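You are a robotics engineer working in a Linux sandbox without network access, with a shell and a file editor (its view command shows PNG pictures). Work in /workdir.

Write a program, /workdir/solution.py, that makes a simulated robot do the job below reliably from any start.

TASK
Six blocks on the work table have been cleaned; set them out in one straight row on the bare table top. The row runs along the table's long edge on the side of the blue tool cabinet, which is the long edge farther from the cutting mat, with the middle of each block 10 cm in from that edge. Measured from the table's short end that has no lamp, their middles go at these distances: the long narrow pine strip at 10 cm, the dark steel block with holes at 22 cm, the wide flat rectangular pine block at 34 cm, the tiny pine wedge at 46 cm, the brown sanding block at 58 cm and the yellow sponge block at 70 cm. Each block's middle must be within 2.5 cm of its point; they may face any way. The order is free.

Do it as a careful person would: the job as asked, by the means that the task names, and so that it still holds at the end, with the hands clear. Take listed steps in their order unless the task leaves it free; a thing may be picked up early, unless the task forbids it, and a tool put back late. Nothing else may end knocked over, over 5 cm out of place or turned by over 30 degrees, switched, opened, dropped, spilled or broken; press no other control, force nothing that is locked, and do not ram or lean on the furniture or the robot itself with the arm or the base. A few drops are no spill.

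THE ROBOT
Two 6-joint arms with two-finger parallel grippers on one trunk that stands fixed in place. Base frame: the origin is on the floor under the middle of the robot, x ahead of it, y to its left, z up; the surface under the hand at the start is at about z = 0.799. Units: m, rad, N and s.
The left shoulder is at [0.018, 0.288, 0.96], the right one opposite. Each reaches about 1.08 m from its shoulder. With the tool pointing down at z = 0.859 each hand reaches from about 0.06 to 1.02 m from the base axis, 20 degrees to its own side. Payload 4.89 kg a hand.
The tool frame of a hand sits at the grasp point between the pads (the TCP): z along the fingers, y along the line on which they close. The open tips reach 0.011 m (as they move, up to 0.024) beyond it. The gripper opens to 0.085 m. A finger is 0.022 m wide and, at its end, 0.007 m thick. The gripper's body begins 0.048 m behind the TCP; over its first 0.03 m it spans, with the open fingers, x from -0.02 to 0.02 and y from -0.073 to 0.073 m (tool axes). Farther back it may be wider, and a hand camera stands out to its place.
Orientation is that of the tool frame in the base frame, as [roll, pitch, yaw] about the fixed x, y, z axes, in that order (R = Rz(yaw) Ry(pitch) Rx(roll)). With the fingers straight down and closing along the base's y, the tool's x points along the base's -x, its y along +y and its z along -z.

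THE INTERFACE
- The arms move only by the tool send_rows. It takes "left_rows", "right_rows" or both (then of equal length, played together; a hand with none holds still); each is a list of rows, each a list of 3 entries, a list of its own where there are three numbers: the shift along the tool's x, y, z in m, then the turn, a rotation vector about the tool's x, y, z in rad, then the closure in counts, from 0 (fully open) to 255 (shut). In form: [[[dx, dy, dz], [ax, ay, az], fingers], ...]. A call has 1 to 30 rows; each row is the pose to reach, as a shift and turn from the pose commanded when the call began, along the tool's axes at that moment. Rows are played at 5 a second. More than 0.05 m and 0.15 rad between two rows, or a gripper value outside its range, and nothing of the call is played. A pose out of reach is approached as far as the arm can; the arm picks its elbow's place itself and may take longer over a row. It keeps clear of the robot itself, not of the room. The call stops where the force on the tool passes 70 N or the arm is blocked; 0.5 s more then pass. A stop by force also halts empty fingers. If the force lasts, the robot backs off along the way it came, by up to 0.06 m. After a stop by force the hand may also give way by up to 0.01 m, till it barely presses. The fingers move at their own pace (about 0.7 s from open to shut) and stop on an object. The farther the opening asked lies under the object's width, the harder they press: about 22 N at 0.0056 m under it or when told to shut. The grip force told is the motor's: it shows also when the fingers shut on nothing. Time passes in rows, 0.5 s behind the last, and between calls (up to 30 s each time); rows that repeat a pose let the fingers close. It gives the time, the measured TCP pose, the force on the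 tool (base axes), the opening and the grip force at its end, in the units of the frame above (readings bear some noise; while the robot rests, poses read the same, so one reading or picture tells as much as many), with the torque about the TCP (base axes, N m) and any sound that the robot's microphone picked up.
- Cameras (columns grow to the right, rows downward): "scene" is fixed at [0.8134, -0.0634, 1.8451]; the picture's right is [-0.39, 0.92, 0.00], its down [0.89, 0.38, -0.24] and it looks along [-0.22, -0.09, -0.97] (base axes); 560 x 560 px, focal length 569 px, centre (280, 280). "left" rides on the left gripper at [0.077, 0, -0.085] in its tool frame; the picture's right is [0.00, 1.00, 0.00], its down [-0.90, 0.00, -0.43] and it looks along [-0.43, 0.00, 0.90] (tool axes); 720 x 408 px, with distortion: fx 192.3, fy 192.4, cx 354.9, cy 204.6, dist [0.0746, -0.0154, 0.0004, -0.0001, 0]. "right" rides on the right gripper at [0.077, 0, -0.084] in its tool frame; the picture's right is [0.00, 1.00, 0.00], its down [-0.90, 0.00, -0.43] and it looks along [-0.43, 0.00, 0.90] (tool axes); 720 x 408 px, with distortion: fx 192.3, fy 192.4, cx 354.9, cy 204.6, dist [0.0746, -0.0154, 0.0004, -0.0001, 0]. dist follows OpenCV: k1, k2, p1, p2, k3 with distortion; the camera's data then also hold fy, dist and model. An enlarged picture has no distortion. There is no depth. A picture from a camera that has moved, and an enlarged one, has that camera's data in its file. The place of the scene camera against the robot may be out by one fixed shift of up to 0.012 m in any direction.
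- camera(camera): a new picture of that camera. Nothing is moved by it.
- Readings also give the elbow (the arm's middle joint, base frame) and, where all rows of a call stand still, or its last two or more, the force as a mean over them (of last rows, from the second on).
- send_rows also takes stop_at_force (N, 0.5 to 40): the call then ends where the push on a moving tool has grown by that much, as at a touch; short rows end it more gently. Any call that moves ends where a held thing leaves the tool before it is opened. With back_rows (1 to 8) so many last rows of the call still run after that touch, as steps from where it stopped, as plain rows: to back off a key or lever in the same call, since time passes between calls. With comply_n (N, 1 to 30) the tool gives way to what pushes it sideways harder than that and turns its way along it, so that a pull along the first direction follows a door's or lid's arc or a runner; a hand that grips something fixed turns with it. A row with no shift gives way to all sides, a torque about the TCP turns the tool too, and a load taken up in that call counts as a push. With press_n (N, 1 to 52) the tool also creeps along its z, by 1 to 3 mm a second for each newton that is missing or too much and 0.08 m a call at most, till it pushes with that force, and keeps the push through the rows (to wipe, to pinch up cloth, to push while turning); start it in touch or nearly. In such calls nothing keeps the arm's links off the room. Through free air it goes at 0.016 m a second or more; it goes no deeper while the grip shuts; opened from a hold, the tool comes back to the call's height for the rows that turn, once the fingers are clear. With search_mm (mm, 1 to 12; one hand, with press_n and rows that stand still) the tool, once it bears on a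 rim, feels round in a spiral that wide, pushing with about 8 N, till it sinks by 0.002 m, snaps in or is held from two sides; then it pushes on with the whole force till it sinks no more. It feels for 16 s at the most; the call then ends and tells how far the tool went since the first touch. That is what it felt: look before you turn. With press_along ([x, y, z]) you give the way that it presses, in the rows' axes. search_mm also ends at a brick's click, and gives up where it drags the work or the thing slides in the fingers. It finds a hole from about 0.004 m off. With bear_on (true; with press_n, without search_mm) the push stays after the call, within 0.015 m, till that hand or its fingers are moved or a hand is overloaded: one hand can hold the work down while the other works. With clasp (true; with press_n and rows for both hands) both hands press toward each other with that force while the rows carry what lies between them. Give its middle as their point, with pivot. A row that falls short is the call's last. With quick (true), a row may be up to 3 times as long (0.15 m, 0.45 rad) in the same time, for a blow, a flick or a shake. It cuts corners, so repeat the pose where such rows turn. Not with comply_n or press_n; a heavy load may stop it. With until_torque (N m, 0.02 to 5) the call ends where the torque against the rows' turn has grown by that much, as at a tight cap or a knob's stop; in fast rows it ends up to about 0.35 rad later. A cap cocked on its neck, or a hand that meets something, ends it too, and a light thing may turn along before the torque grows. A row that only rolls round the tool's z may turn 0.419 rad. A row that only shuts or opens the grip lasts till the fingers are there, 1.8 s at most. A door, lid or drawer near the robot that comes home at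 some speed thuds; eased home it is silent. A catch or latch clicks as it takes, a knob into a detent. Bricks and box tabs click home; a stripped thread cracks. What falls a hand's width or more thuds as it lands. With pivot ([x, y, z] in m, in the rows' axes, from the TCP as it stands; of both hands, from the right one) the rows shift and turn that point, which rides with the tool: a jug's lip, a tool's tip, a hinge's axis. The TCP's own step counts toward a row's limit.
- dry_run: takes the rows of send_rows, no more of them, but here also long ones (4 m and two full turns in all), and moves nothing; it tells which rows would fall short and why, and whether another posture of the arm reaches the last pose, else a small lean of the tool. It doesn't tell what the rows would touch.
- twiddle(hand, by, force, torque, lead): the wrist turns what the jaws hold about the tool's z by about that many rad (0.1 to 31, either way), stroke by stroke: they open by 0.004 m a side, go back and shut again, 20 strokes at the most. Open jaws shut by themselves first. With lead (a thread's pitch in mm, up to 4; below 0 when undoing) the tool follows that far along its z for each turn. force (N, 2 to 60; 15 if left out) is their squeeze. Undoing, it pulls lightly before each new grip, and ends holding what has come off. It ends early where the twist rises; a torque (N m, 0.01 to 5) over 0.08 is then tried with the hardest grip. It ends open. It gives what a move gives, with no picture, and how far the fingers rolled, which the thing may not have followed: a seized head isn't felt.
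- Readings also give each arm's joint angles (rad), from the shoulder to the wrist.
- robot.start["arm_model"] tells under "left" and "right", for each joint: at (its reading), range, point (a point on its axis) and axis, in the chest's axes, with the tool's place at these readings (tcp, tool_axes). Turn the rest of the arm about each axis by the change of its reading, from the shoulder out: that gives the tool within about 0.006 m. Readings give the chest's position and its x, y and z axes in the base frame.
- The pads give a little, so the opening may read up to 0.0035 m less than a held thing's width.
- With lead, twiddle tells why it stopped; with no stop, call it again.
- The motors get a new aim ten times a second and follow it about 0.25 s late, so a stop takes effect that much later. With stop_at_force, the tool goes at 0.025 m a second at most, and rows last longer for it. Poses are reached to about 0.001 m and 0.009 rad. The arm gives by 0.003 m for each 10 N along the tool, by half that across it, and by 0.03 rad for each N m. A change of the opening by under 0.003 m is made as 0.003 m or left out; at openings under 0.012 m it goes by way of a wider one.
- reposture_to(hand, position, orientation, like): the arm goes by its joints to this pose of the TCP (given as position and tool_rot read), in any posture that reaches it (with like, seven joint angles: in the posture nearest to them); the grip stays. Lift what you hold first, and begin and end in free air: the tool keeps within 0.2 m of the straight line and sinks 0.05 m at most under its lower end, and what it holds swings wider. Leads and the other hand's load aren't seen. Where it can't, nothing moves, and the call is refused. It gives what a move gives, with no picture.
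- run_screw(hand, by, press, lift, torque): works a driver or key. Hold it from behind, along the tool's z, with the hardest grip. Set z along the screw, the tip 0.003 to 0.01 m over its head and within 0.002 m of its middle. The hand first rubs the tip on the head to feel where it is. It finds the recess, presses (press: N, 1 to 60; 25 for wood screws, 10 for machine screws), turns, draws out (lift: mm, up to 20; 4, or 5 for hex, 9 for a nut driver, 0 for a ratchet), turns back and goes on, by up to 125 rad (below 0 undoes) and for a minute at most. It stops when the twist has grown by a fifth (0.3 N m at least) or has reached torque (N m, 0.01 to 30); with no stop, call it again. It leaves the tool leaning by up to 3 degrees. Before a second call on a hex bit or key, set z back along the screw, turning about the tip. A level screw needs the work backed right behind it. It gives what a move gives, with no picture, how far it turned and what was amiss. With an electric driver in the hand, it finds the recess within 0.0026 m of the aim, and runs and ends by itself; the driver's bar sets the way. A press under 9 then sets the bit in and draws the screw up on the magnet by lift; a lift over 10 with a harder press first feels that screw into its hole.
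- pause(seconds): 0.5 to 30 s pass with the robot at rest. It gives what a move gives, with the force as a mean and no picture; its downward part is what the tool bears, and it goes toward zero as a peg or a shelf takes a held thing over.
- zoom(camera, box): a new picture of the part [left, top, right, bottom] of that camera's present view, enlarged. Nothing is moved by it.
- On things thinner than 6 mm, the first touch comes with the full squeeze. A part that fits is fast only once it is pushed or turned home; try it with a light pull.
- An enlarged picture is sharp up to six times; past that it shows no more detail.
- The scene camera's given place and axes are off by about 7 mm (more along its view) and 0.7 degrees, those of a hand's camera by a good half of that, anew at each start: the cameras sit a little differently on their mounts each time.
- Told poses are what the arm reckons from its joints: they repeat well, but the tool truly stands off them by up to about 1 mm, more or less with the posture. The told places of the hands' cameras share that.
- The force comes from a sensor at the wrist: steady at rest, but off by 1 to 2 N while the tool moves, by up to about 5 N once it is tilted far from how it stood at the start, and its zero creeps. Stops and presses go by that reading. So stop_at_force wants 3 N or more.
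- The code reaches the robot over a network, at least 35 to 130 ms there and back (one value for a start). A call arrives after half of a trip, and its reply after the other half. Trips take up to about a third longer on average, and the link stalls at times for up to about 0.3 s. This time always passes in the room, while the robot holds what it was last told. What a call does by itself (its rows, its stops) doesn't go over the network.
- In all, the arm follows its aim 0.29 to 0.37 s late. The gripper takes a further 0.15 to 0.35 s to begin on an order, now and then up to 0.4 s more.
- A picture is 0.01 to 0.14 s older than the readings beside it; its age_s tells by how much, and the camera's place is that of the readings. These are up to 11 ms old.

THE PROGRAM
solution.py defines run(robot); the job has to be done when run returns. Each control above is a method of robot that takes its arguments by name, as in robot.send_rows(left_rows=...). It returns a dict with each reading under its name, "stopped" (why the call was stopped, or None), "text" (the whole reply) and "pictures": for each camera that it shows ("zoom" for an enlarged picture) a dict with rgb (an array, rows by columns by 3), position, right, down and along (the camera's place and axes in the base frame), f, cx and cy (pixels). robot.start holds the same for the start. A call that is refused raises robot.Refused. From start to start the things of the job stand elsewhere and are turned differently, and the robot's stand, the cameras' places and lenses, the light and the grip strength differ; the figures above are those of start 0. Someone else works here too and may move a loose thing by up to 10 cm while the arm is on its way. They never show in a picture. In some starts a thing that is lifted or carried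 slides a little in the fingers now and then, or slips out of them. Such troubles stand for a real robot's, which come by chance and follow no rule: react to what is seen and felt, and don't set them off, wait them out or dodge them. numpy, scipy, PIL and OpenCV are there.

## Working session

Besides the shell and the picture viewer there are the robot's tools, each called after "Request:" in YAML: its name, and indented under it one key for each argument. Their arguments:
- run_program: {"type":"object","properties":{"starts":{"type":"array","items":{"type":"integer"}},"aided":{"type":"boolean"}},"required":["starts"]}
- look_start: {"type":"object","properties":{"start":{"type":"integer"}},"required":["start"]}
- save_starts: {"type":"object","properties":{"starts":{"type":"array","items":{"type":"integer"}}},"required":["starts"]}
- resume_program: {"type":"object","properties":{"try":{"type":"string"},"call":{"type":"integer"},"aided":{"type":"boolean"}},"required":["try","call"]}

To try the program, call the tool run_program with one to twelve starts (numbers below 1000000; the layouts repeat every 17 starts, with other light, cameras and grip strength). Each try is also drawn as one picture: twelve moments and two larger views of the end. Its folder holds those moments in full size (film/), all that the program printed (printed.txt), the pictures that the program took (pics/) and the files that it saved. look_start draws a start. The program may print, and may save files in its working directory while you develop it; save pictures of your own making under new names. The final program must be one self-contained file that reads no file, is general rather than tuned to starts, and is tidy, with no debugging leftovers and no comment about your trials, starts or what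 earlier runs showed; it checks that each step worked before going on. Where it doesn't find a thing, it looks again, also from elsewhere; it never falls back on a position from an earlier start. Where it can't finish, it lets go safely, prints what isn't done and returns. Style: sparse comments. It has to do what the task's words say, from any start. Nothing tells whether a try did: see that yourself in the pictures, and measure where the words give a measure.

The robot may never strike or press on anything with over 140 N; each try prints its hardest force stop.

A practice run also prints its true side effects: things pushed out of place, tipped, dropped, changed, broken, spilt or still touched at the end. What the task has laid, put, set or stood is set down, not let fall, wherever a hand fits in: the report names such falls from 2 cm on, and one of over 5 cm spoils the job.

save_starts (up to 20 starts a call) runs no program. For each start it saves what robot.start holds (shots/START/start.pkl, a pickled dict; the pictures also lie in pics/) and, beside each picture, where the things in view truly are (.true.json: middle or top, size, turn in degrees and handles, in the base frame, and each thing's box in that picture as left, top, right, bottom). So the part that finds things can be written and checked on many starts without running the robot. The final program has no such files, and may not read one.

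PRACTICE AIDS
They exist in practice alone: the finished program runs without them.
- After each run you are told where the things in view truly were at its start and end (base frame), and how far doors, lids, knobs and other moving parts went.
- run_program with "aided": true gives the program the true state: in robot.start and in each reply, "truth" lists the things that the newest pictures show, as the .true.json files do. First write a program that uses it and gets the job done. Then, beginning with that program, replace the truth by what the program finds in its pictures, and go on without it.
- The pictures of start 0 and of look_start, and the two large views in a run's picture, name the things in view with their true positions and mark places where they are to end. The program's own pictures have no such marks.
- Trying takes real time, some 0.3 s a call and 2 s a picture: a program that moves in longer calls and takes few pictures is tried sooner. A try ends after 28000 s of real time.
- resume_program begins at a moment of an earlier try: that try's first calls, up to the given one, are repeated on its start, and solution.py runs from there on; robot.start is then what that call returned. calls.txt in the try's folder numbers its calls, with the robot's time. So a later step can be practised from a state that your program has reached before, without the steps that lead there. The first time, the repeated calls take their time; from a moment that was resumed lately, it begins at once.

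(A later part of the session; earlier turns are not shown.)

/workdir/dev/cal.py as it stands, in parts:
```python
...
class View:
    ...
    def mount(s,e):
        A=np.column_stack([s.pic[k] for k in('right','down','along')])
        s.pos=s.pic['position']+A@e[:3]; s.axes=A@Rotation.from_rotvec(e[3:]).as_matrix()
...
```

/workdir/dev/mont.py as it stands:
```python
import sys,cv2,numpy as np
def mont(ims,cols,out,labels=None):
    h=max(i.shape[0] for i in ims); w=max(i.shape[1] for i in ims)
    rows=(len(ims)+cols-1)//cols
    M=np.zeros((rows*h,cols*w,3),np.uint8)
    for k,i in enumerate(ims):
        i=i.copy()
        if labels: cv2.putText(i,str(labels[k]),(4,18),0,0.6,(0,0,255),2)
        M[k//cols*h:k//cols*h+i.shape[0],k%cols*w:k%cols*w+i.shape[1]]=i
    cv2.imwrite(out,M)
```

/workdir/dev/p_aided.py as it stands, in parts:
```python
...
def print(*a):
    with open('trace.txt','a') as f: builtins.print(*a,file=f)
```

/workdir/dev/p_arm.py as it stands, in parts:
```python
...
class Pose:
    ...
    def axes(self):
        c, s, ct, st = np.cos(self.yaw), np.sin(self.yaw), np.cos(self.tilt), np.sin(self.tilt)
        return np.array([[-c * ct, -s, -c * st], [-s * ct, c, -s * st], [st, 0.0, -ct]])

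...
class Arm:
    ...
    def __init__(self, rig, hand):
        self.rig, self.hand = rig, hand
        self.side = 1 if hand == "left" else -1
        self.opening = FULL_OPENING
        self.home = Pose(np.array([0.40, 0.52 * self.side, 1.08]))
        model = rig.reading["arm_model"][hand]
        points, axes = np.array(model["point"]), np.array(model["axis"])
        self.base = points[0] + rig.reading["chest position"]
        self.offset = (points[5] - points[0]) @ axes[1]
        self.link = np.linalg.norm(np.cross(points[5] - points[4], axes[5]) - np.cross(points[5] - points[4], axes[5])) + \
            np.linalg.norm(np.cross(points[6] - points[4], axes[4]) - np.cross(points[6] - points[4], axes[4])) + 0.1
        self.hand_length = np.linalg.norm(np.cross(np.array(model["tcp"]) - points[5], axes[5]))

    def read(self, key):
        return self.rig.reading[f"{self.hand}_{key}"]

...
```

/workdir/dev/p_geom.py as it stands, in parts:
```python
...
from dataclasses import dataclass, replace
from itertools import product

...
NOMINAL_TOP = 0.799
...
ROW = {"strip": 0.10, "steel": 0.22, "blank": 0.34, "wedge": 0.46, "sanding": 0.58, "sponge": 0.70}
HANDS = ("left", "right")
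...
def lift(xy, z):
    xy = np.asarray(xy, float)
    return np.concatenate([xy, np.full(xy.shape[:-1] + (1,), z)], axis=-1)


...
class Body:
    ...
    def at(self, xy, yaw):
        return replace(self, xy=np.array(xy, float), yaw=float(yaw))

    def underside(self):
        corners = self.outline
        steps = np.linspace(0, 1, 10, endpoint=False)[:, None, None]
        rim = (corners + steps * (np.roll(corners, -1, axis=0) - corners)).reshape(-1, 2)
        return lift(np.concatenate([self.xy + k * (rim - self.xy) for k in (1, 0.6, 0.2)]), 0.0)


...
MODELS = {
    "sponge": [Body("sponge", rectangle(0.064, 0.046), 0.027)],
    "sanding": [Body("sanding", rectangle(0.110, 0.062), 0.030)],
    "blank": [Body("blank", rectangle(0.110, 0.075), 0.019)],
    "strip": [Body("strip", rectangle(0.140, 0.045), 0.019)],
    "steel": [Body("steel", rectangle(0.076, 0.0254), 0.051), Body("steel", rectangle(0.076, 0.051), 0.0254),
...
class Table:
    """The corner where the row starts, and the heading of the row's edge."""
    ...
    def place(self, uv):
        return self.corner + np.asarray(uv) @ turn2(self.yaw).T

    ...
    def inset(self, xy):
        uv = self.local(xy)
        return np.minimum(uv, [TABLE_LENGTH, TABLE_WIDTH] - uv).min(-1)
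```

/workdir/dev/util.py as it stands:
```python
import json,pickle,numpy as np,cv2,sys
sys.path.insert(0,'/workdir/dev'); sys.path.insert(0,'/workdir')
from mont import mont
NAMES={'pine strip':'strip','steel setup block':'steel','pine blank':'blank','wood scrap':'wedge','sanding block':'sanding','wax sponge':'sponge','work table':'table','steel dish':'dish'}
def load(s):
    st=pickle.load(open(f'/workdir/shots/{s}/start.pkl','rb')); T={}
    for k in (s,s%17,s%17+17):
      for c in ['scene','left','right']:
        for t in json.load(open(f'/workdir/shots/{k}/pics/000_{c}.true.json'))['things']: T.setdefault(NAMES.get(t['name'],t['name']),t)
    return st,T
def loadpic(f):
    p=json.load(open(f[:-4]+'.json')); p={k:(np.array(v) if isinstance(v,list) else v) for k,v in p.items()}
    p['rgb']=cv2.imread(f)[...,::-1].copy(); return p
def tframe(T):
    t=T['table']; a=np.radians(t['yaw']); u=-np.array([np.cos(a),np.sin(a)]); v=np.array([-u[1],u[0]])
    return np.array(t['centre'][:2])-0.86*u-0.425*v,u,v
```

Request:
run_program:
  starts: [1,3,5,8,10,11,12,13,14,15,16,19]
  aided: true

```text
start 1: the program ran to its end; ended at 210 s after 120 calls; force stops 0; side effects: none; picture: runs/008_start1/film.png
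truly, at the start (base frame, m): pine strip middle [0.552, 0.218, 0.808], turned 135.0 degrees; work table middle [1.17, -0.244, 0.4], turned 135.0 degrees; steel setup block middle [0.805, 0.185, 0.824], turned 135.0 degrees; pine blank middle [0.705, 0.086, 0.808], turned 135.0 degrees; wood scrap middle [0.658, 0.162, 0.808], turned 92.0 degrees; sanding block middle [0.794, -0.142, 0.814], turned 135.0 degrees; wax sponge middle [0.929, -0.139, 0.813]
truly, at the end (base frame, m): pine strip middle [0.402, 0.063, 0.808], turned -135.0 degrees; work table middle [1.17, -0.244, 0.4], turned 135.0 degrees; steel setup block middle [0.488, -0.021, 0.824], turned -135.0 degrees; pine blank middle [0.573, -0.106, 0.808], turned -135.0 degrees; wood scrap middle [0.659, -0.191, 0.808], turned 50.0 degrees; sanding block middle [0.743, -0.275, 0.814], turned -135.0 degrees; wax sponge middle [0.828, -0.36, 0.813]
truly, parts that move: screw case lid turns from 0 (shut) to 115 (open) degrees: -0 at the start, -0 to -0 on the way, -0 at the end; screw case catch turns from 0 (shut) to 80 (open) degrees: -0 at the start, -0 to -0 on the way, -0 at the end

start 3: the program ran to its end; ended at 239 s after 141 calls; force stops 0; side effects: none; picture: runs/008_start3/film.png
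truly, at the start (base frame, m): pine strip middle [0.536, 0.205, 0.808], turned 135.0 degrees; work table middle [1.135, -0.279, 0.4], turned 135.0 degrees; steel setup block middle [0.754, 0.187, 0.824], turned 135.0 degrees; pine blank middle [0.588, -0.097, 0.808], turned 135.0 degrees; wood scrap middle [0.831, 0.173, 0.808], turned 108.0 degrees; sanding block middle [0.787, -0.093, 0.814], turned 135.0 degrees; wax sponge middle [0.834, -0.347, 0.813]; steel dish middle [0.955, 0.078, 0.807], turned 135.0 degrees
truly, at the end (base frame, m): pine strip middle [0.367, 0.028, 0.808], turned -135.0 degrees; work table middle [1.135, -0.279, 0.4], turned 135.0 degrees; steel setup block middle [0.452, -0.056, 0.824], turned -135.0 degrees; pine blank middle [0.537, -0.142, 0.808], turned -135.0 degrees; wood scrap middle [0.623, -0.226, 0.808], turned 45.0 degrees; sanding block middle [0.707, -0.31, 0.814], turned -135.0 degrees; wax sponge middle [0.793, -0.395, 0.813]
truly, parts that move: screw case lid turns from 0 (shut) to 115 (open) degrees: -0 at the start, -0 to -0 on the way, -0 at the end; screw case catch turns from 0 (shut) to 80 (open) degrees: -0 at the start, -0 to -0 on the way, -0 at the end

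start 5: the program ran to its end; ended at 213 s after 121 calls; force stops 0; side effects: none; picture: runs/008_start5/film.png
truly, at the start (base frame, m): pine strip middle [0.686, 0.238, 0.808], turned 135.0 degrees; work table middle [1.135, -0.138, 0.4], turned 135.0 degrees; steel setup block middle [0.888, 0.147, 0.824], turned 135.0 degrees; pine blank middle [0.592, 0.189, 0.808], turned 135.0 degrees; wood scrap middle [0.77, 0.038, 0.808], turned 151.0 degrees; sanding block middle [0.884, -0.003, 0.814], turned 135.0 degrees; wax sponge middle [0.897, -0.182, 0.813]; wood screw middle [0.94, 0.207, 0.805], turned -132.0 degrees; wood screw middle [0.953, 0.221, 0.805], turned 30.0 degrees; steel dish middle [0.955, 0.219, 0.807], turned 135.0 degrees; wood screw middle [0.97, 0.231, 0.805], turned 50.0 degrees
truly, at the end (base frame, m): pine strip middle [0.368, 0.169, 0.808], turned -135.0 degrees; work table middle [1.135, -0.138, 0.4], turned 135.0 degrees; steel setup block middle [0.453, 0.084, 0.824], turned -135.0 degrees; pine blank middle [0.538, 0.0, 0.808], turned -135.0 degrees; wood scrap middle [0.622, -0.086, 0.808], turned -137.0 degrees; sanding block middle [0.708, -0.17, 0.814], turned 135.0 degrees; wax sponge middle [0.793, -0.254, 0.813]
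truly, parts that move: screw case lid turns from 0 (shut) to 115 (open) degrees: -0 at the start, -0 to -0 on the way, -0 at the end; screw case catch turns from 0 (shut) to 80 (open) degrees: -0 at the start, -0 to -0 on the way, -0 at the end

start 8: the program ran to its end; ended at 241 s after 135 calls; force stops 0; side effects: none; picture: runs/008_start8/film.png
truly, at the start (base frame, m): pine strip middle [0.533, 0.243, 0.808], turned 135.0 degrees; work table middle [1.135, -0.208, 0.4], turned 135.0 degrees; steel setup block middle [0.687, 0.363, 0.824], turned 135.0 degrees; pine blank middle [0.784, 0.141, 0.808], turned 135.0 degrees; wood scrap middle [0.79, 0.279, 0.808], turned -91.0 degrees; sanding block middle [0.68, -0.05, 0.814], turned 135.0 degrees; wax sponge middle [0.883, -0.086, 0.813]
truly, at the end (base frame, m): pine strip middle [0.367, 0.1, 0.808], turned 45.0 degrees; work table middle [1.135, -0.208, 0.4], turned 135.0 degrees; steel setup block middle [0.453, 0.016, 0.824], turned -135.0 degrees; pine blank middle [0.538, -0.069, 0.808], turned -135.0 degrees; wood scrap middle [0.622, -0.155, 0.808], turned -135.0 degrees; sanding block middle [0.707, -0.239, 0.814], turned -135.0 degrees; wax sponge middle [0.793, -0.324, 0.813]
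truly, parts that move: screw case lid turns from 0 (shut) to 115 (open) degrees: -0 at the start, -0 to -0 on the way, -0 at the end; screw case catch turns from 0 (shut) to 80 (open) degrees: -0 at the start, -0 to -0 on the way, -0 at the end

start 10: the program ran to its end; ended at 205 s after 120 calls; force stops 0; side effects: none; picture: runs/008_start10/film.png
truly, at the start (base frame, m): pine strip middle [0.6, 0.259, 0.808], turned 135.0 degrees; work table middle [1.135, -0.208, 0.4], turned 135.0 degrees; steel setup block middle [0.759, 0.142, 0.824], turned 135.0 degrees; pine blank middle [0.6, -0.009, 0.808], turned 135.0 degrees; wood scrap middle [0.868, 0.218, 0.808], turned -156.0 degrees; sanding block middle [0.742, -0.074, 0.814], turned 135.0 degrees; wax sponge middle [0.917, -0.153, 0.813]
truly, at the end (base frame, m): pine strip middle [0.368, 0.099, 0.808], turned -135.0 degrees; work table middle [1.135, -0.208, 0.4], turned 135.0 degrees; steel setup block middle [0.453, 0.015, 0.824], turned -135.0 degrees; pine blank middle [0.538, -0.07, 0.808], turned -135.0 degrees; wood scrap middle [0.622, -0.155, 0.808], turned -138.0 degrees; sanding block middle [0.708, -0.239, 0.814], turned -135.0 degrees; wax sponge middle [0.793, -0.324, 0.813]
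truly, parts that move: screw case lid turns from 0 (shut) to 115 (open) degrees: -0 at the start, -0 to -0 on the way, -0 at the end; screw case catch turns from 0 (shut) to 80 (open) degrees: -0 at the start, -0 to -0 on the way, -0 at the end

start 11: the program ran to its end; ended at 211 s after 120 calls; force stops 0; side effects: none; picture: runs/008_start11/film.png
truly, at the start (base frame, m): pine strip middle [0.67, 0.18, 0.808], turned 135.0 degrees; work table middle [1.17, -0.244, 0.4], turned 135.0 degrees; steel setup block middle [0.779, 0.112, 0.824], turned 135.0 degrees; pine blank middle [0.666, -0.185, 0.808], turned 135.0 degrees; wood scrap middle [0.923, 0.176, 0.808], turned 21.0 degrees; sanding block middle [0.839, -0.183, 0.814], turned 135.0 degrees; wax sponge middle [0.972, -0.31, 0.813]
truly, at the end (base frame, m): pine strip middle [0.403, 0.064, 0.808], turned -135.0 degrees; work table middle [1.17, -0.244, 0.4], turned 135.0 degrees; steel setup block middle [0.488, -0.021, 0.824], turned -135.0 degrees; pine blank middle [0.572, -0.106, 0.808], turned -135.0 degrees; wood scrap middle [0.657, -0.193, 0.808], turned 43.0 degrees; sanding block middle [0.743, -0.275, 0.814], turned -135.0 degrees; wax sponge middle [0.827, -0.36, 0.813]
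truly, parts that move: screw case catch turns from 0 (shut) to 80 (open) degrees: -0 at the start, -0 to -0 on the way, -0 at the end; screw case lid turns from 0 (shut) to 115 (open) degrees: -0 at the start, -0 to -0 on the way, -0 at the end

start 12: the program ran to its end; ended at 217 s after 119 calls; force stops 0; side effects: none; picture: runs/008_start12/film.png
truly, at the start (base frame, m): pine strip middle [0.649, 0.236, 0.808], turned 135.0 degrees; work table middle [1.17, -0.244, 0.4], turned 135.0 degrees; steel setup block middle [0.798, 0.208, 0.824], turned 135.0 degrees; pine blank middle [0.688, 0.059, 0.808], turned 135.0 degrees; wood scrap middle [0.796, 0.117, 0.808], turned 16.0 degrees; sanding block middle [0.878, -0.069, 0.814], turned 135.0 degrees; wax sponge middle [0.95, -0.156, 0.813]
truly, at the end (base frame, m): pine strip middle [0.404, 0.064, 0.808], turned -135.0 degrees; work table middle [1.17, -0.244, 0.4], turned 135.0 degrees; steel setup block middle [0.489, -0.021, 0.824], turned -135.0 degrees; pine blank middle [0.572, -0.106, 0.808], turned -135.0 degrees; wood scrap middle [0.657, -0.191, 0.808], turned 43.0 degrees; sanding block middle [0.741, -0.275, 0.814], turned -135.0 degrees; wax sponge middle [0.827, -0.361, 0.813]
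truly, parts that move: screw case catch turns from 0 (shut) to 80 (open) degrees: -0 at the start, -0 to -0 on the way, -0 at the end; screw case lid turns from 0 (shut) to 115 (open) degrees: -0 at the start, -0 to -0 on the way, -0 at the end

start 13: the program ran to its end; ended at 210 s after 120 calls; force stops 0; side effects: none; picture: runs/008_start13/film.png
truly, at the start (base frame, m): pine strip middle [0.586, 0.17, 0.808], turned 135.0 degrees; work table middle [1.135, -0.208, 0.4], turned 135.0 degrees; steel setup block middle [0.768, 0.083, 0.824], turned 135.0 degrees; pine blank middle [0.602, -0.086, 0.808], turned 135.0 degrees; wood scrap middle [0.661, 0.097, 0.808], turned 117.0 degrees; sanding block middle [0.846, -0.054, 0.814], turned 135.0 degrees; wax sponge middle [0.943, -0.252, 0.813]
truly, at the end (base frame, m): pine strip middle [0.369, 0.1, 0.808], turned -135.0 degrees; work table middle [1.135, -0.208, 0.4], turned 135.0 degrees; steel setup block middle [0.453, 0.015, 0.824], turned -135.0 degrees; pine blank middle [0.537, -0.071, 0.808], turned -135.0 degrees; wood scrap middle [0.624, -0.155, 0.808], turned 48.0 degrees; sanding block middle [0.707, -0.24, 0.814], turned -135.0 degrees; wax sponge middle [0.792, -0.325, 0.813]
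truly, parts that move: screw case lid turns from 0 (shut) to 115 (open) degrees: -0 at the start, -0 to -0 on the way, -0 at the end; screw case catch turns from 0 (shut) to 80 (open) degrees: -0 at the start, -0 to -0 on the way, -0 at the end

start 14: the program ran to its end; ended at 213 s after 120 calls; force stops 0; side effects: none; picture: runs/008_start14/film.png
truly, at the start (base frame, m): pine strip middle [0.577, 0.164, 0.808], turned 135.0 degrees; work table middle [1.135, -0.208, 0.4], turned 135.0 degrees; steel setup block middle [0.707, 0.082, 0.824], turned 135.0 degrees; pine blank middle [0.614, -0.156, 0.808], turned 135.0 degrees; wood scrap middle [0.819, 0.108, 0.808], turned -62.0 degrees; sanding block middle [0.85, -0.099, 0.814], turned 135.0 degrees; wax sponge middle [0.859, -0.354, 0.813]
truly, at the end (base frame, m): pine strip middle [0.368, 0.1, 0.808], turned -135.0 degrees; work table middle [1.135, -0.208, 0.4], turned 135.0 degrees; steel setup block middle [0.453, 0.014, 0.824], turned -135.0 degrees; pine blank middle [0.538, -0.07, 0.808], turned -135.0 degrees; wood scrap middle [0.622, -0.154, 0.808], turned -135.0 degrees; sanding block middle [0.707, -0.24, 0.814], turned -135.0 degrees; wax sponge middle [0.793, -0.324, 0.813]
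truly, parts that move: screw case lid turns from 0 (shut) to 115 (open) degrees: -0 at the start, -0 to -0 on the way, -0 at the end; screw case catch turns from 0 (shut) to 80 (open) degrees: -0 at the start, -0 to -0 on the way, -0 at the end

start 15: the program ran to its end; ended at 215 s after 120 calls; force stops 0; side effects: none; picture: runs/008_start15/film.png
truly, at the start (base frame, m): pine strip middle [0.694, 0.136, 0.808], turned 135.0 degrees; work table middle [1.135, -0.208, 0.4], turned 135.0 degrees; steel setup block middle [0.762, 0.143, 0.824], turned 135.0 degrees; pine blank middle [0.633, -0.104, 0.808], turned 135.0 degrees; wood scrap middle [0.863, 0.088, 0.808], turned -93.0 degrees; sanding block middle [0.783, -0.207, 0.814], turned 135.0 degrees; wax sponge middle [0.902, -0.151, 0.813]
truly, at the end (base frame, m): pine strip middle [0.368, 0.099, 0.808], turned -135.0 degrees; work table middle [1.135, -0.208, 0.4], turned 135.0 degrees; steel setup block middle [0.453, 0.015, 0.824], turned -135.0 degrees; pine blank middle [0.537, -0.071, 0.808], turned -135.0 degrees; wood scrap middle [0.622, -0.154, 0.808], turned -135.0 degrees; sanding block middle [0.707, -0.239, 0.814], turned -135.0 degrees; wax sponge middle [0.792, -0.325, 0.813]
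truly, parts that move: screw case lid turns from 0 (shut) to 115 (open) degrees: -0 at the start, -0 to -0 on the way, -0 at the end; screw case catch turns from 0 (shut) to 80 (open) degrees: -0 at the start, -0 to -0 on the way, -0 at the end

start 16: the program ran to its end; ended at 207 s after 119 calls; force stops 0; side effects: none; picture: runs/008_start16/film.png
truly, at the start (base frame, m): pine strip middle [0.572, 0.119, 0.808], turned 135.0 degrees; work table middle [1.17, -0.244, 0.4], turned 135.0 degrees; steel setup block middle [0.786, -0.033, 0.824], turned 135.0 degrees; pine blank middle [0.619, -0.151, 0.808], turned 135.0 degrees; wood scrap middle [0.851, 0.106, 0.808], turned -39.0 degrees; sanding block middle [0.868, -0.238, 0.814], turned 135.0 degrees; wax sponge middle [0.957, -0.291, 0.813]
truly, at the end (base frame, m): pine strip middle [0.403, 0.064, 0.808], turned -135.0 degrees; work table middle [1.17, -0.244, 0.4], turned 135.0 degrees; steel setup block middle [0.488, -0.021, 0.824], turned -135.0 degrees; pine blank middle [0.572, -0.106, 0.808], turned -135.0 degrees; wood scrap middle [0.658, -0.191, 0.808], turned 42.0 degrees; sanding block middle [0.742, -0.275, 0.814], turned -135.0 degrees; wax sponge middle [0.827, -0.36, 0.813]
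truly, parts that move: screw case lid turns from 0 (shut) to 115 (open) degrees: -0 at the start, -0 to -0 on the way, -0 at the end; screw case catch turns from 0 (shut) to 80 (open) degrees: -0 at the start, -0 to -0 on the way, -0 at the end

start 19: the program ran to its end; ended at 216 s after 121 calls; force stops 0; side effects: none; picture: runs/008_start19/film.png
truly, at the start (base frame, m): pine strip middle [0.744, 0.219, 0.808], turned 90.0 degrees; work table middle [0.655, -0.45, 0.4], turned 90.0 degrees; steel setup block middle [0.814, 0.158, 0.824], turned 90.0 degrees; pine blank middle [0.617, 0.223, 0.808], turned 90.0 degrees; wood scrap middle [0.614, 0.074, 0.808], turned 164.0 degrees; sanding block middle [0.438, -0.02, 0.814], turned 90.0 degrees; wax sponge middle [0.442, -0.229, 0.813]; wood screw middle [0.761, -0.068, 0.805], turned -177.0 degrees; wood screw middle [0.78, -0.067, 0.805], turned -15.0 degrees; steel dish middle [0.78, -0.07, 0.807], turned 90.0 degrees; wood screw middle [0.8, -0.072, 0.805], turned 5.0 degrees; screw case lid middle [0.592, -0.426, 0.82], turned to -0.0 degrees (shut 0.0, open 115.0); wood screw middle [0.595, -0.416, 0.807], turned 97.0 degrees; clear screw case middle [0.592, -0.427, 0.809], turned 90.0 degrees
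truly, at the end (base frame, m): pine strip middle [0.33, 0.309, 0.808], turned -180.0 degrees; work table middle [0.655, -0.45, 0.4], turned 90.0 degrees; steel setup block middle [0.33, 0.191, 0.824], turned -180.0 degrees; pine blank middle [0.331, 0.069, 0.808], turned 0.0 degrees; wood scrap middle [0.33, -0.05, 0.808], turned 178.0 degrees; sanding block middle [0.329, -0.17, 0.814], turned -180.0 degrees; wax sponge middle [0.33, -0.29, 0.813]; paste wax tin lid middle [0.33, -0.65, 0.83], turned 90.0 degrees; paste wax tin middle [0.33, -0.65, 0.816], turned 90.0 degrees; slotted pine stand middle [0.547, -0.635, 0.843], turned 90.0 degrees; screw case lid middle [0.592, -0.426, 0.82], turned to -0.0 degrees (shut 0.0, open 115.0); clear screw case middle [0.592, -0.427, 0.809], turned 90.0 degrees; hilt button middle [0.37, -0.815, 0.839], slid to -0.0 (shut 0.0, open 0.002); wooden bracket middle [0.718, -0.617, 0.838], turned -169.0 degrees; countersink bit middle [0.728, -0.458, 0.805], turned -68.0 degrees; prop hilt middle [0.37, -0.866, 0.818], turned 90.0 degrees
truly, parts that move: screw case lid turns from 0 (shut) to 115 (open) degrees: -0 at the start, -0 to -0 on the way, -0 at the end; screw case catch turns from 0 (shut) to 80 (open) degrees: -0 at the start, -0 to -0 on the way, -0 at the end; hilt button slides from 0 (shut) to 2 (open) mm: -0 at the start, -0 to -0 on the way, -0 at the end
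```

```bash
cd /workdir; grep -H "MOVED\|lifted False\|carried False\|no plan" runs/008*/trace.txt | cut -c1-200; grep -H "STOP" runs/008*/trace.txt | grep -v "changed by as much" | cut -c1-250;  grep -H "lowered" runs/008*/trace.txt | tr -d '[]' | awk '$6>0.003 {print $1,$6}' | tr '\n' ';' | sed 's/runs.008_//g;s/.trace.txt//g'
```

```text
runs/008_start3/trace.txt:  MOVED sanding [-0.005  0.068] 0.03490658503988664
runs/008_start3/trace.txt:  carried False 0.0512 0.1 [0.799, 0.829] 0
runs/008_start8/trace.txt:  carried False 0.0512 0.1 [0.799, 0.829] 0
runs/008_start3/trace.txt:  STOP 125.9 stopped in row 14 (right hand): the held thing left the tool; the commanded pose is now the measured one
runs/008_start8/trace.txt:  STOP 123.3 stopped in row 7 (right hand): the held thing left the tool; the commanded pose is now the measured one
start10: 0.0032;start13: 0.0041;start13: 0.008;start8: 0.0053;start8: 0.0032;
```

```bash
cd /workdir; cat > dev/p_view.py <<'E'
# ---------------------------------------------------------------- cameras

class View:
    """An undistorted picture, with the camera's place corrected by the error of its mount."""

    def __init__(self, picture, camera, mount):
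        self.picture, self.camera = picture, camera
        self.log = np.log(picture["rgb"].astype(np.float32) + 8)
        self.clear = np.ones(self.log.shape[:2], np.uint8)
        self.f, self.centre = picture["f"], np.array([picture["cx"], picture["cy"]]) - 0.5
        self.correct(mount)

    def correct(self, mount):
        told = np.column_stack([self.picture[key] for key in ("right", "down", "along")])
        self.position = self.picture["position"] + told @ mount[:3]
        self.axes = told @ Rotation.from_rotvec(mount[3:]).as_matrix()

    def project(self, points):
        local = (points - self.position) @ self.axes
        return self.centre + self.f * local[..., :2] / np.maximum(local[..., 2:], 1e-3)

    def ground(self, pixels, z):
        rays = lift((pixels - self.centre) / self.f, 1.0) @ self.axes.T
        return self.position[:2] + rays[..., :2] * (z - self.position[2]) / rays[..., 2:]

    def hide(self, points):
        hull = cv2.convexHull(np.clip(self.project(points), -5000, 5000).astype(np.int32))
        cv2.fillConvexPoly(self.clear, hull, 0)

    def sample(self, points, image=None):
        """The image at a 2-D array of points, and which of them are in sight."""
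        pixels = np.clip(self.project(points), -9, 9999).astype(np.float32)
        values = cv2.remap(self.log if image is None else image, pixels, None, cv2.INTER_LINEAR,
                           borderMode=cv2.BORDER_REPLICATE)
        return values, cv2.remap(self.clear, pixels, None, cv2.INTER_NEAREST) > 0

    def pixel_size(self, point):
        return np.linalg.norm(point - self.position) / self.f


def grid(centre, half, step):
    span = np.arange(-half, half + step / 2, step)
    return centre + np.dstack(np.meshgrid(span, span))


def blur(image, sigma):
    return cv2.GaussianBlur(image, (0, 0), sigma)


def grain(view, points):
    """The wood grain seen from above, evened out in contrast."""
    values, seen = view.sample(points, view.log.mean(2))
    detail = blur(values, 1) - blur(values, 3)
    return detail / np.sqrt(blur(detail ** 2, 5) + 2e-5) * seen, seen


def grain_matches(first, second, reach, half=24):
    """Pixels of the first grain picture, and how far the same spot lies shifted in the second."""
    both = cv2.erode((first[1] & second[1]).astype(np.uint8), np.ones((2 * half, 2 * half)))
    rim = half + reach
    found = []
    for y, x in product(range(rim, len(both) - rim, half), repeat=2):
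        if not both[y, x]:
            continue
        fit = cv2.matchTemplate(second[0][y - rim:y + rim, x - rim:x + rim],
                                first[0][y - half:y + half, x - half:x + half], cv2.TM_CCOEFF_NORMED)
        _, peak, _, (i, j) = cv2.minMaxLoc(fit)
        if peak < 0.45 or not (0 < i < 2 * reach and 0 < j < 2 * reach):
            continue
        fine = [(a - c) / (2 * (a - 2 * b + c) - 1e-9) for a, b, c in (fit[j, i - 1:i + 2], fit[j - 1:j + 2, i])]
        fit[max(j - 4, 0):j + 5, max(i - 4, 0):i + 5] = 0
        if fit.max() < peak - 0.05:
            found.append([y, x, i - reach + fine[0], j - reach + fine[1]])
    found = np.array(found).reshape(-1, 4)
    return tuple(found[:, :2].T.astype(int)), found[:, 2:]


def calibrate(views, centre):
    """The cameras' mount errors and the table's height that make all views of the grain agree, or None."""
    cameras = ("scene",) + HANDS
    spread = np.r_[[0.012] * 6, ([0.004] * 3 + [0.007] * 3) * 2, 0.008]
    state, pairs = np.zeros(19), []

    def misfit(state):
        for view in views:
            view.correct(state[6 * cameras.index(view.camera):][:6])
        z = NOMINAL_TOP + state[18]
        return 1000 * np.concatenate([a.ground(p, z) - b.ground(q, z) for a, p, b, q in pairs])

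    def softened(state, scale):
        errors = misfit(state).ravel()
        return np.r_[np.sign(errors) * scale * np.sqrt(np.log1p((errors / scale) ** 2)), 2 * state / spread]

    for reach, scales in ((48, (8, 2)), (8, (1.5,))):
        points = lift(grid(centre, 0.36, 0.001), NOMINAL_TOP + state[18])
        pairs = []
        for (a, grain_a), (b, grain_b) in combinations([(view, grain(view, points)) for view in views], 2):
            where, shift = grain_matches(grain_a, grain_b, reach)
            pairs.append((a, a.project(points[where]), b, b.project(points[where] + lift(shift / 1000, 0.0))))
        if min(sum(len(p) for a, p, b, _ in pairs if name in (a.camera, b.camera)) for name in cameras) < 30:
            return None
        for scale in scales:
            state = least_squares(softened, state, x_scale=spread, args=(scale,)).x
        if np.median(np.linalg.norm(misfit(state), axis=1)) > 3:
            return None
    return dict(zip(cameras, state[:18].reshape(3, 6))), NOMINAL_TOP + state[18]


E
sed -i 's/from itertools import product/from itertools import combinations, product/' dev/p_geom.py
cat > dev/lib.py <<'E'
import sys,glob,os,time; sys.path.insert(0,'/workdir/dev')
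from util import *
for part in ['geom','arm','plan','view','see']:
    f=f'/workdir/dev/p_{part}.py'
    if os.path.exists(f): exec(compile(open(f).read(),f,'exec'))
RUNS=sorted(glob.glob('/workdir/runs/00[78]_start*'))
def true_blocks(T):
    out={}
    for n in ROW:
        if n not in T: continue
        t=T[n]
        if n=='sponge':
            c=np.array(t['corners'])[:,:2]; d=max([c[1]-c[0],c[2]-c[1]],key=np.linalg.norm); yaw=np.arctan2(d[1],d[0])
        else: yaw=np.radians(t['yaw'])
        out[n]=MODELS[n][0].at(t['centre'][:2],yaw)
    return out
def true_table(T):
    o,u,v=tframe(T); return Table(o,np.arctan2(u[1],u[0]))
def getrun(d):
    log=pickle.load(open(d+'/log.pkl','rb'))
    if not os.path.exists(d+'/cal.pkl'):
        views=[View(l[2],l[0],np.zeros(6)) for l in log if l[1]=='cal']
        pickle.dump(calibrate(views,true_table(log[0][4]).place([.33,.27])),open(d+'/cal.pkl','wb'))
    return log,pickle.load(open(d+'/cal.pkl','rb'))
E
python3 - <<'E'
import sys; sys.path.insert(0,'dev')
from lib import *
print({(st['pictures']['left']['rgb'].shape,round(st['pictures']['left']['f']),round(st['pictures']['left']['cy']),st['pictures']['scene']['rgb'].shape, 'dist' in st['pictures']['scene']) for st in (load(s)[0] for s in range(0,80,5))})
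S={}
for d in RUNS:
    log,(M,top)=getrun(d); print(d[-10:],round(top,4),end='; ')
    for cam,tag,pic,rd,T in log:
        if not(tag=='survey' or tag.startswith('hoverzoom')): continue
        v=View(pic,cam,M[cam])
        for n,b in true_blocks(T).items():
            if cam!='scene' and n!=tag.split()[1]: continue
            pts=b.underside()[len(b.shape)*10:,:2]
            i,ok=v.sample(lift(pts,top+b.height)[None])
            a=np.linspace(0,6.28,60); ring=b.xy+(np.abs(b.shape).max()+0.035)*np.c_[np.cos(a),np.sin(a)]
            o,ok2=v.sample(lift(ring,top)[None])
            if ok.all(): S.setdefault((n,cam=='scene'),[]).append(np.median(i[0],0)-np.median(o[0],0))
print()
for k,x in sorted(S.items()):
    x=np.array(x); f=np.c_[x.mean(1),x[:,0]-x[:,1],x[:,1]-x[:,2],x[:,1]-.4*x[:,0]-.6*x[:,2]]
    print(k,len(x),*[nm+str(np.percentile(f[:,i],[0,5,50,95,100]).round(2).tolist()) for i,nm in enumerate(['L','RG','GB','Y'])])
E
```

```text
{((408, 720, 3), 192, 205, (560, 560, 3), False)}
007_start0 0.801; 007_start2 0.7999; 007_start4 0.8; 007_start6 0.7986; 007_start7 0.7997; 007_start9 0.7995; 008_start1 0.7988; 08_start10 0.7999; 08_start11 0.8; 08_start12 0.8; 08_start13 0.7988; 08_start14 0.7993; 08_start15 0.7997; 08_start16 0.8001; 08_start19 0.7993; 008_start3 0.7992; 008_start5 0.801; 008_start8 0.8006; 
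('blank', False) 18 L[-0.0, -0.0, 0.06, 0.16, 0.16] RG[-0.14, -0.11, -0.06, -0.04, -0.03] GB[-0.16, -0.15, -0.13, -0.12, -0.12] Y[-0.07, -0.07, -0.05, -0.04, -0.04]
('blank', True) 129 L[0.09, 0.1, 0.12, 0.14, 0.16] RG[-0.09, -0.08, -0.07, -0.06, -0.04] GB[-0.14, -0.13, -0.11, -0.09, -0.08] Y[-0.06, -0.05, -0.04, -0.02, -0.02]
('sanding', False) 21 L[-0.34, -0.33, -0.22, -0.17, -0.15] RG[-0.01, 0.02, 0.06, 0.14, 0.15] GB[-0.02, -0.01, 0.01, 0.06, 0.11] Y[-0.04, -0.04, -0.02, 0.02, 0.02]
('sanding', True) 129 L[-0.19, -0.19, -0.14, -0.11, -0.07] RG[0.01, 0.01, 0.03, 0.05, 0.06] GB[-0.01, 0.0, 0.02, 0.05, 0.07] Y[-0.02, -0.01, 0.0, 0.02, 0.03]
('sponge', False) 18 L[-0.27, -0.15, -0.02, 0.01, 0.02] RG[-0.08, -0.07, -0.05, 0.02, 0.06] GB[0.3, 0.32, 0.34, 0.39, 0.46] Y[0.19, 0.2, 0.22, 0.25, 0.25]
('sponge', True) 129 L[-0.05, -0.04, -0.02, 0.02, 0.06] RG[-0.08, -0.08, -0.06, -0.02, -0.01] GB[0.3, 0.3, 0.32, 0.35, 0.38] Y[0.2, 0.21, 0.22, 0.23, 0.24]
('steel', False) 18 L[-0.81, -0.75, -0.72, -0.61, -0.6] RG[-0.1, -0.08, -0.05, -0.02, 0.01] GB[-0.31, -0.3, -0.28, -0.25, -0.24] Y[-0.16, -0.16, -0.15, -0.13, -0.11]
('steel', True) 129 L[-0.93, -0.83, -0.49, -0.07, -0.04] RG[-0.28, -0.27, -0.22, -0.11, -0.08] GB[-0.36, -0.35, -0.32, -0.28, -0.25] Y[-0.16, -0.14, -0.12, -0.06, -0.04]
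('strip', False) 18 L[0.0, 0.01, 0.05, 0.22, 0.22] RG[-0.17, -0.13, -0.06, -0.04, -0.04] GB[-0.14, -0.14, -0.12, -0.09, -0.08] Y[-0.06, -0.06, -0.05, -0.02, -0.01]
('strip', True) 129 L[0.1, 0.12, 0.15, 0.18, 0.3] RG[-0.09, -0.09, -0.08, -0.06, -0.06] GB[-0.15, -0.14, -0.12, -0.09, -0.04] Y[-0.06, -0.05, -0.04, -0.02, 0.01]
('wedge', False) 18 L[0.01, 0.03, 0.12, 0.19, 0.21] RG[-0.14, -0.11, -0.07, -0.04, -0.03] GB[-0.16, -0.15, -0.13, -0.09, -0.09] Y[-0.07, -0.06, -0.05, -0.03, -0.0]
('wedge', True) 129 L[0.07, 0.08, 0.11, 0.15, 0.16] RG[-0.08, -0.08, -0.06, -0.03, -0.01] GB[-0.14, -0.14, -0.11, -0.08, -0.07] Y[-0.07, -0.05, -0.04, -0.03, -0.02]
```

```bash
cd /workdir; cat > dev/t1.py <<'E'
import sys; sys.path.insert(0,'dev')
from lib import *
ims=[]
g=lambda x,a,b: cv2.cvtColor(np.clip((x-a)/(b-a)*255,0,255).astype(np.uint8),cv2.COLOR_GRAY2BGR)
for d,tag0 in [(RUNS[1],'survey'),(RUNS[7],'survey'),(RUNS[2],'hoverzoom wedge'),(RUNS[2],'hoverzoom blank'),(RUNS[9],'hoverzoom sanding'),(RUNS[12],'hoverzoom strip')]:
    log,(M,top)=getrun(d)
    cam,tag,pic,rd,T=[l for l in log if l[1]==tag0][0]; v=View(pic,cam,M[cam]); tb=true_table(T)
    P=lift(grid(tb.place([.4,.35]),.4,.002) if cam=='scene' else grid(true_blocks(T)[tag.split()[1]].xy,.2,.001),top+.019)
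    L,ok=v.sample(P); L=blur(L,0.7); ok&=tb.inset(P[...,:2])>0
    l,rg,gb=L.mean(2),L[...,0]-L[...,1],L[...,1]-L[...,2]
    xy=P[...,:2]-P[200,200,:2]
    A=np.dstack([np.ones_like(l),l,rg,xy[...,0],xy[...,1]])
    w=ok&(np.abs(gb-np.median(gb[ok]))<.15)&(np.abs(rg-np.median(rg[ok]))<.25)
    for s in(.06,.04,.03,.02):
        c=np.linalg.lstsq(A[w],gb[w],rcond=None)[0]; r=gb-A@c; w=ok&(np.abs(r)<s)
    print(c.round(2),r[w].std())
    gr,_=v.sample(P,v.log.mean(2)); det=blur(gr,.6)-blur(gr,2); gx,gy=np.gradient(det); s=3 if cam=='scene' else 5
    a,b,c=blur(gx*gx,s),blur(gy*gy,s),blur(gx*gy,s); mn=np.sqrt(np.maximum((a+b)/2-np.hypot((a-b)/2,c),0))
    ims+=[(np.exp(L)-8).clip(0,255).astype(np.uint8)[...,::-1]*ok[...,None],g(r*ok,-.15,.15),g(mn*ok,0,.03)]
mont([cv2.resize(i,None,fx=.8,fy=.8,interpolation=cv2.INTER_AREA) for i in ims],6,'dev/a.png')
E
python3 dev/t1.py
```

```text
[ 0.27 -0.01  0.64  0.04  0.06] 0.009079085124354971
[ 0.38 -0.03  0.61  0.    0.05] 0.008899029794454056
[ 0.24  0.    0.56 -0.05  0.05] 0.009320928356737975
[0.08 0.03 0.53 0.12 0.02] 0.01051244236043604
[ 0.14  0.02  0.64  0.08 -0.01] 0.010809437265480188
[0.1  0.02 0.67 0.05 0.03] 0.011021592157358208
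```

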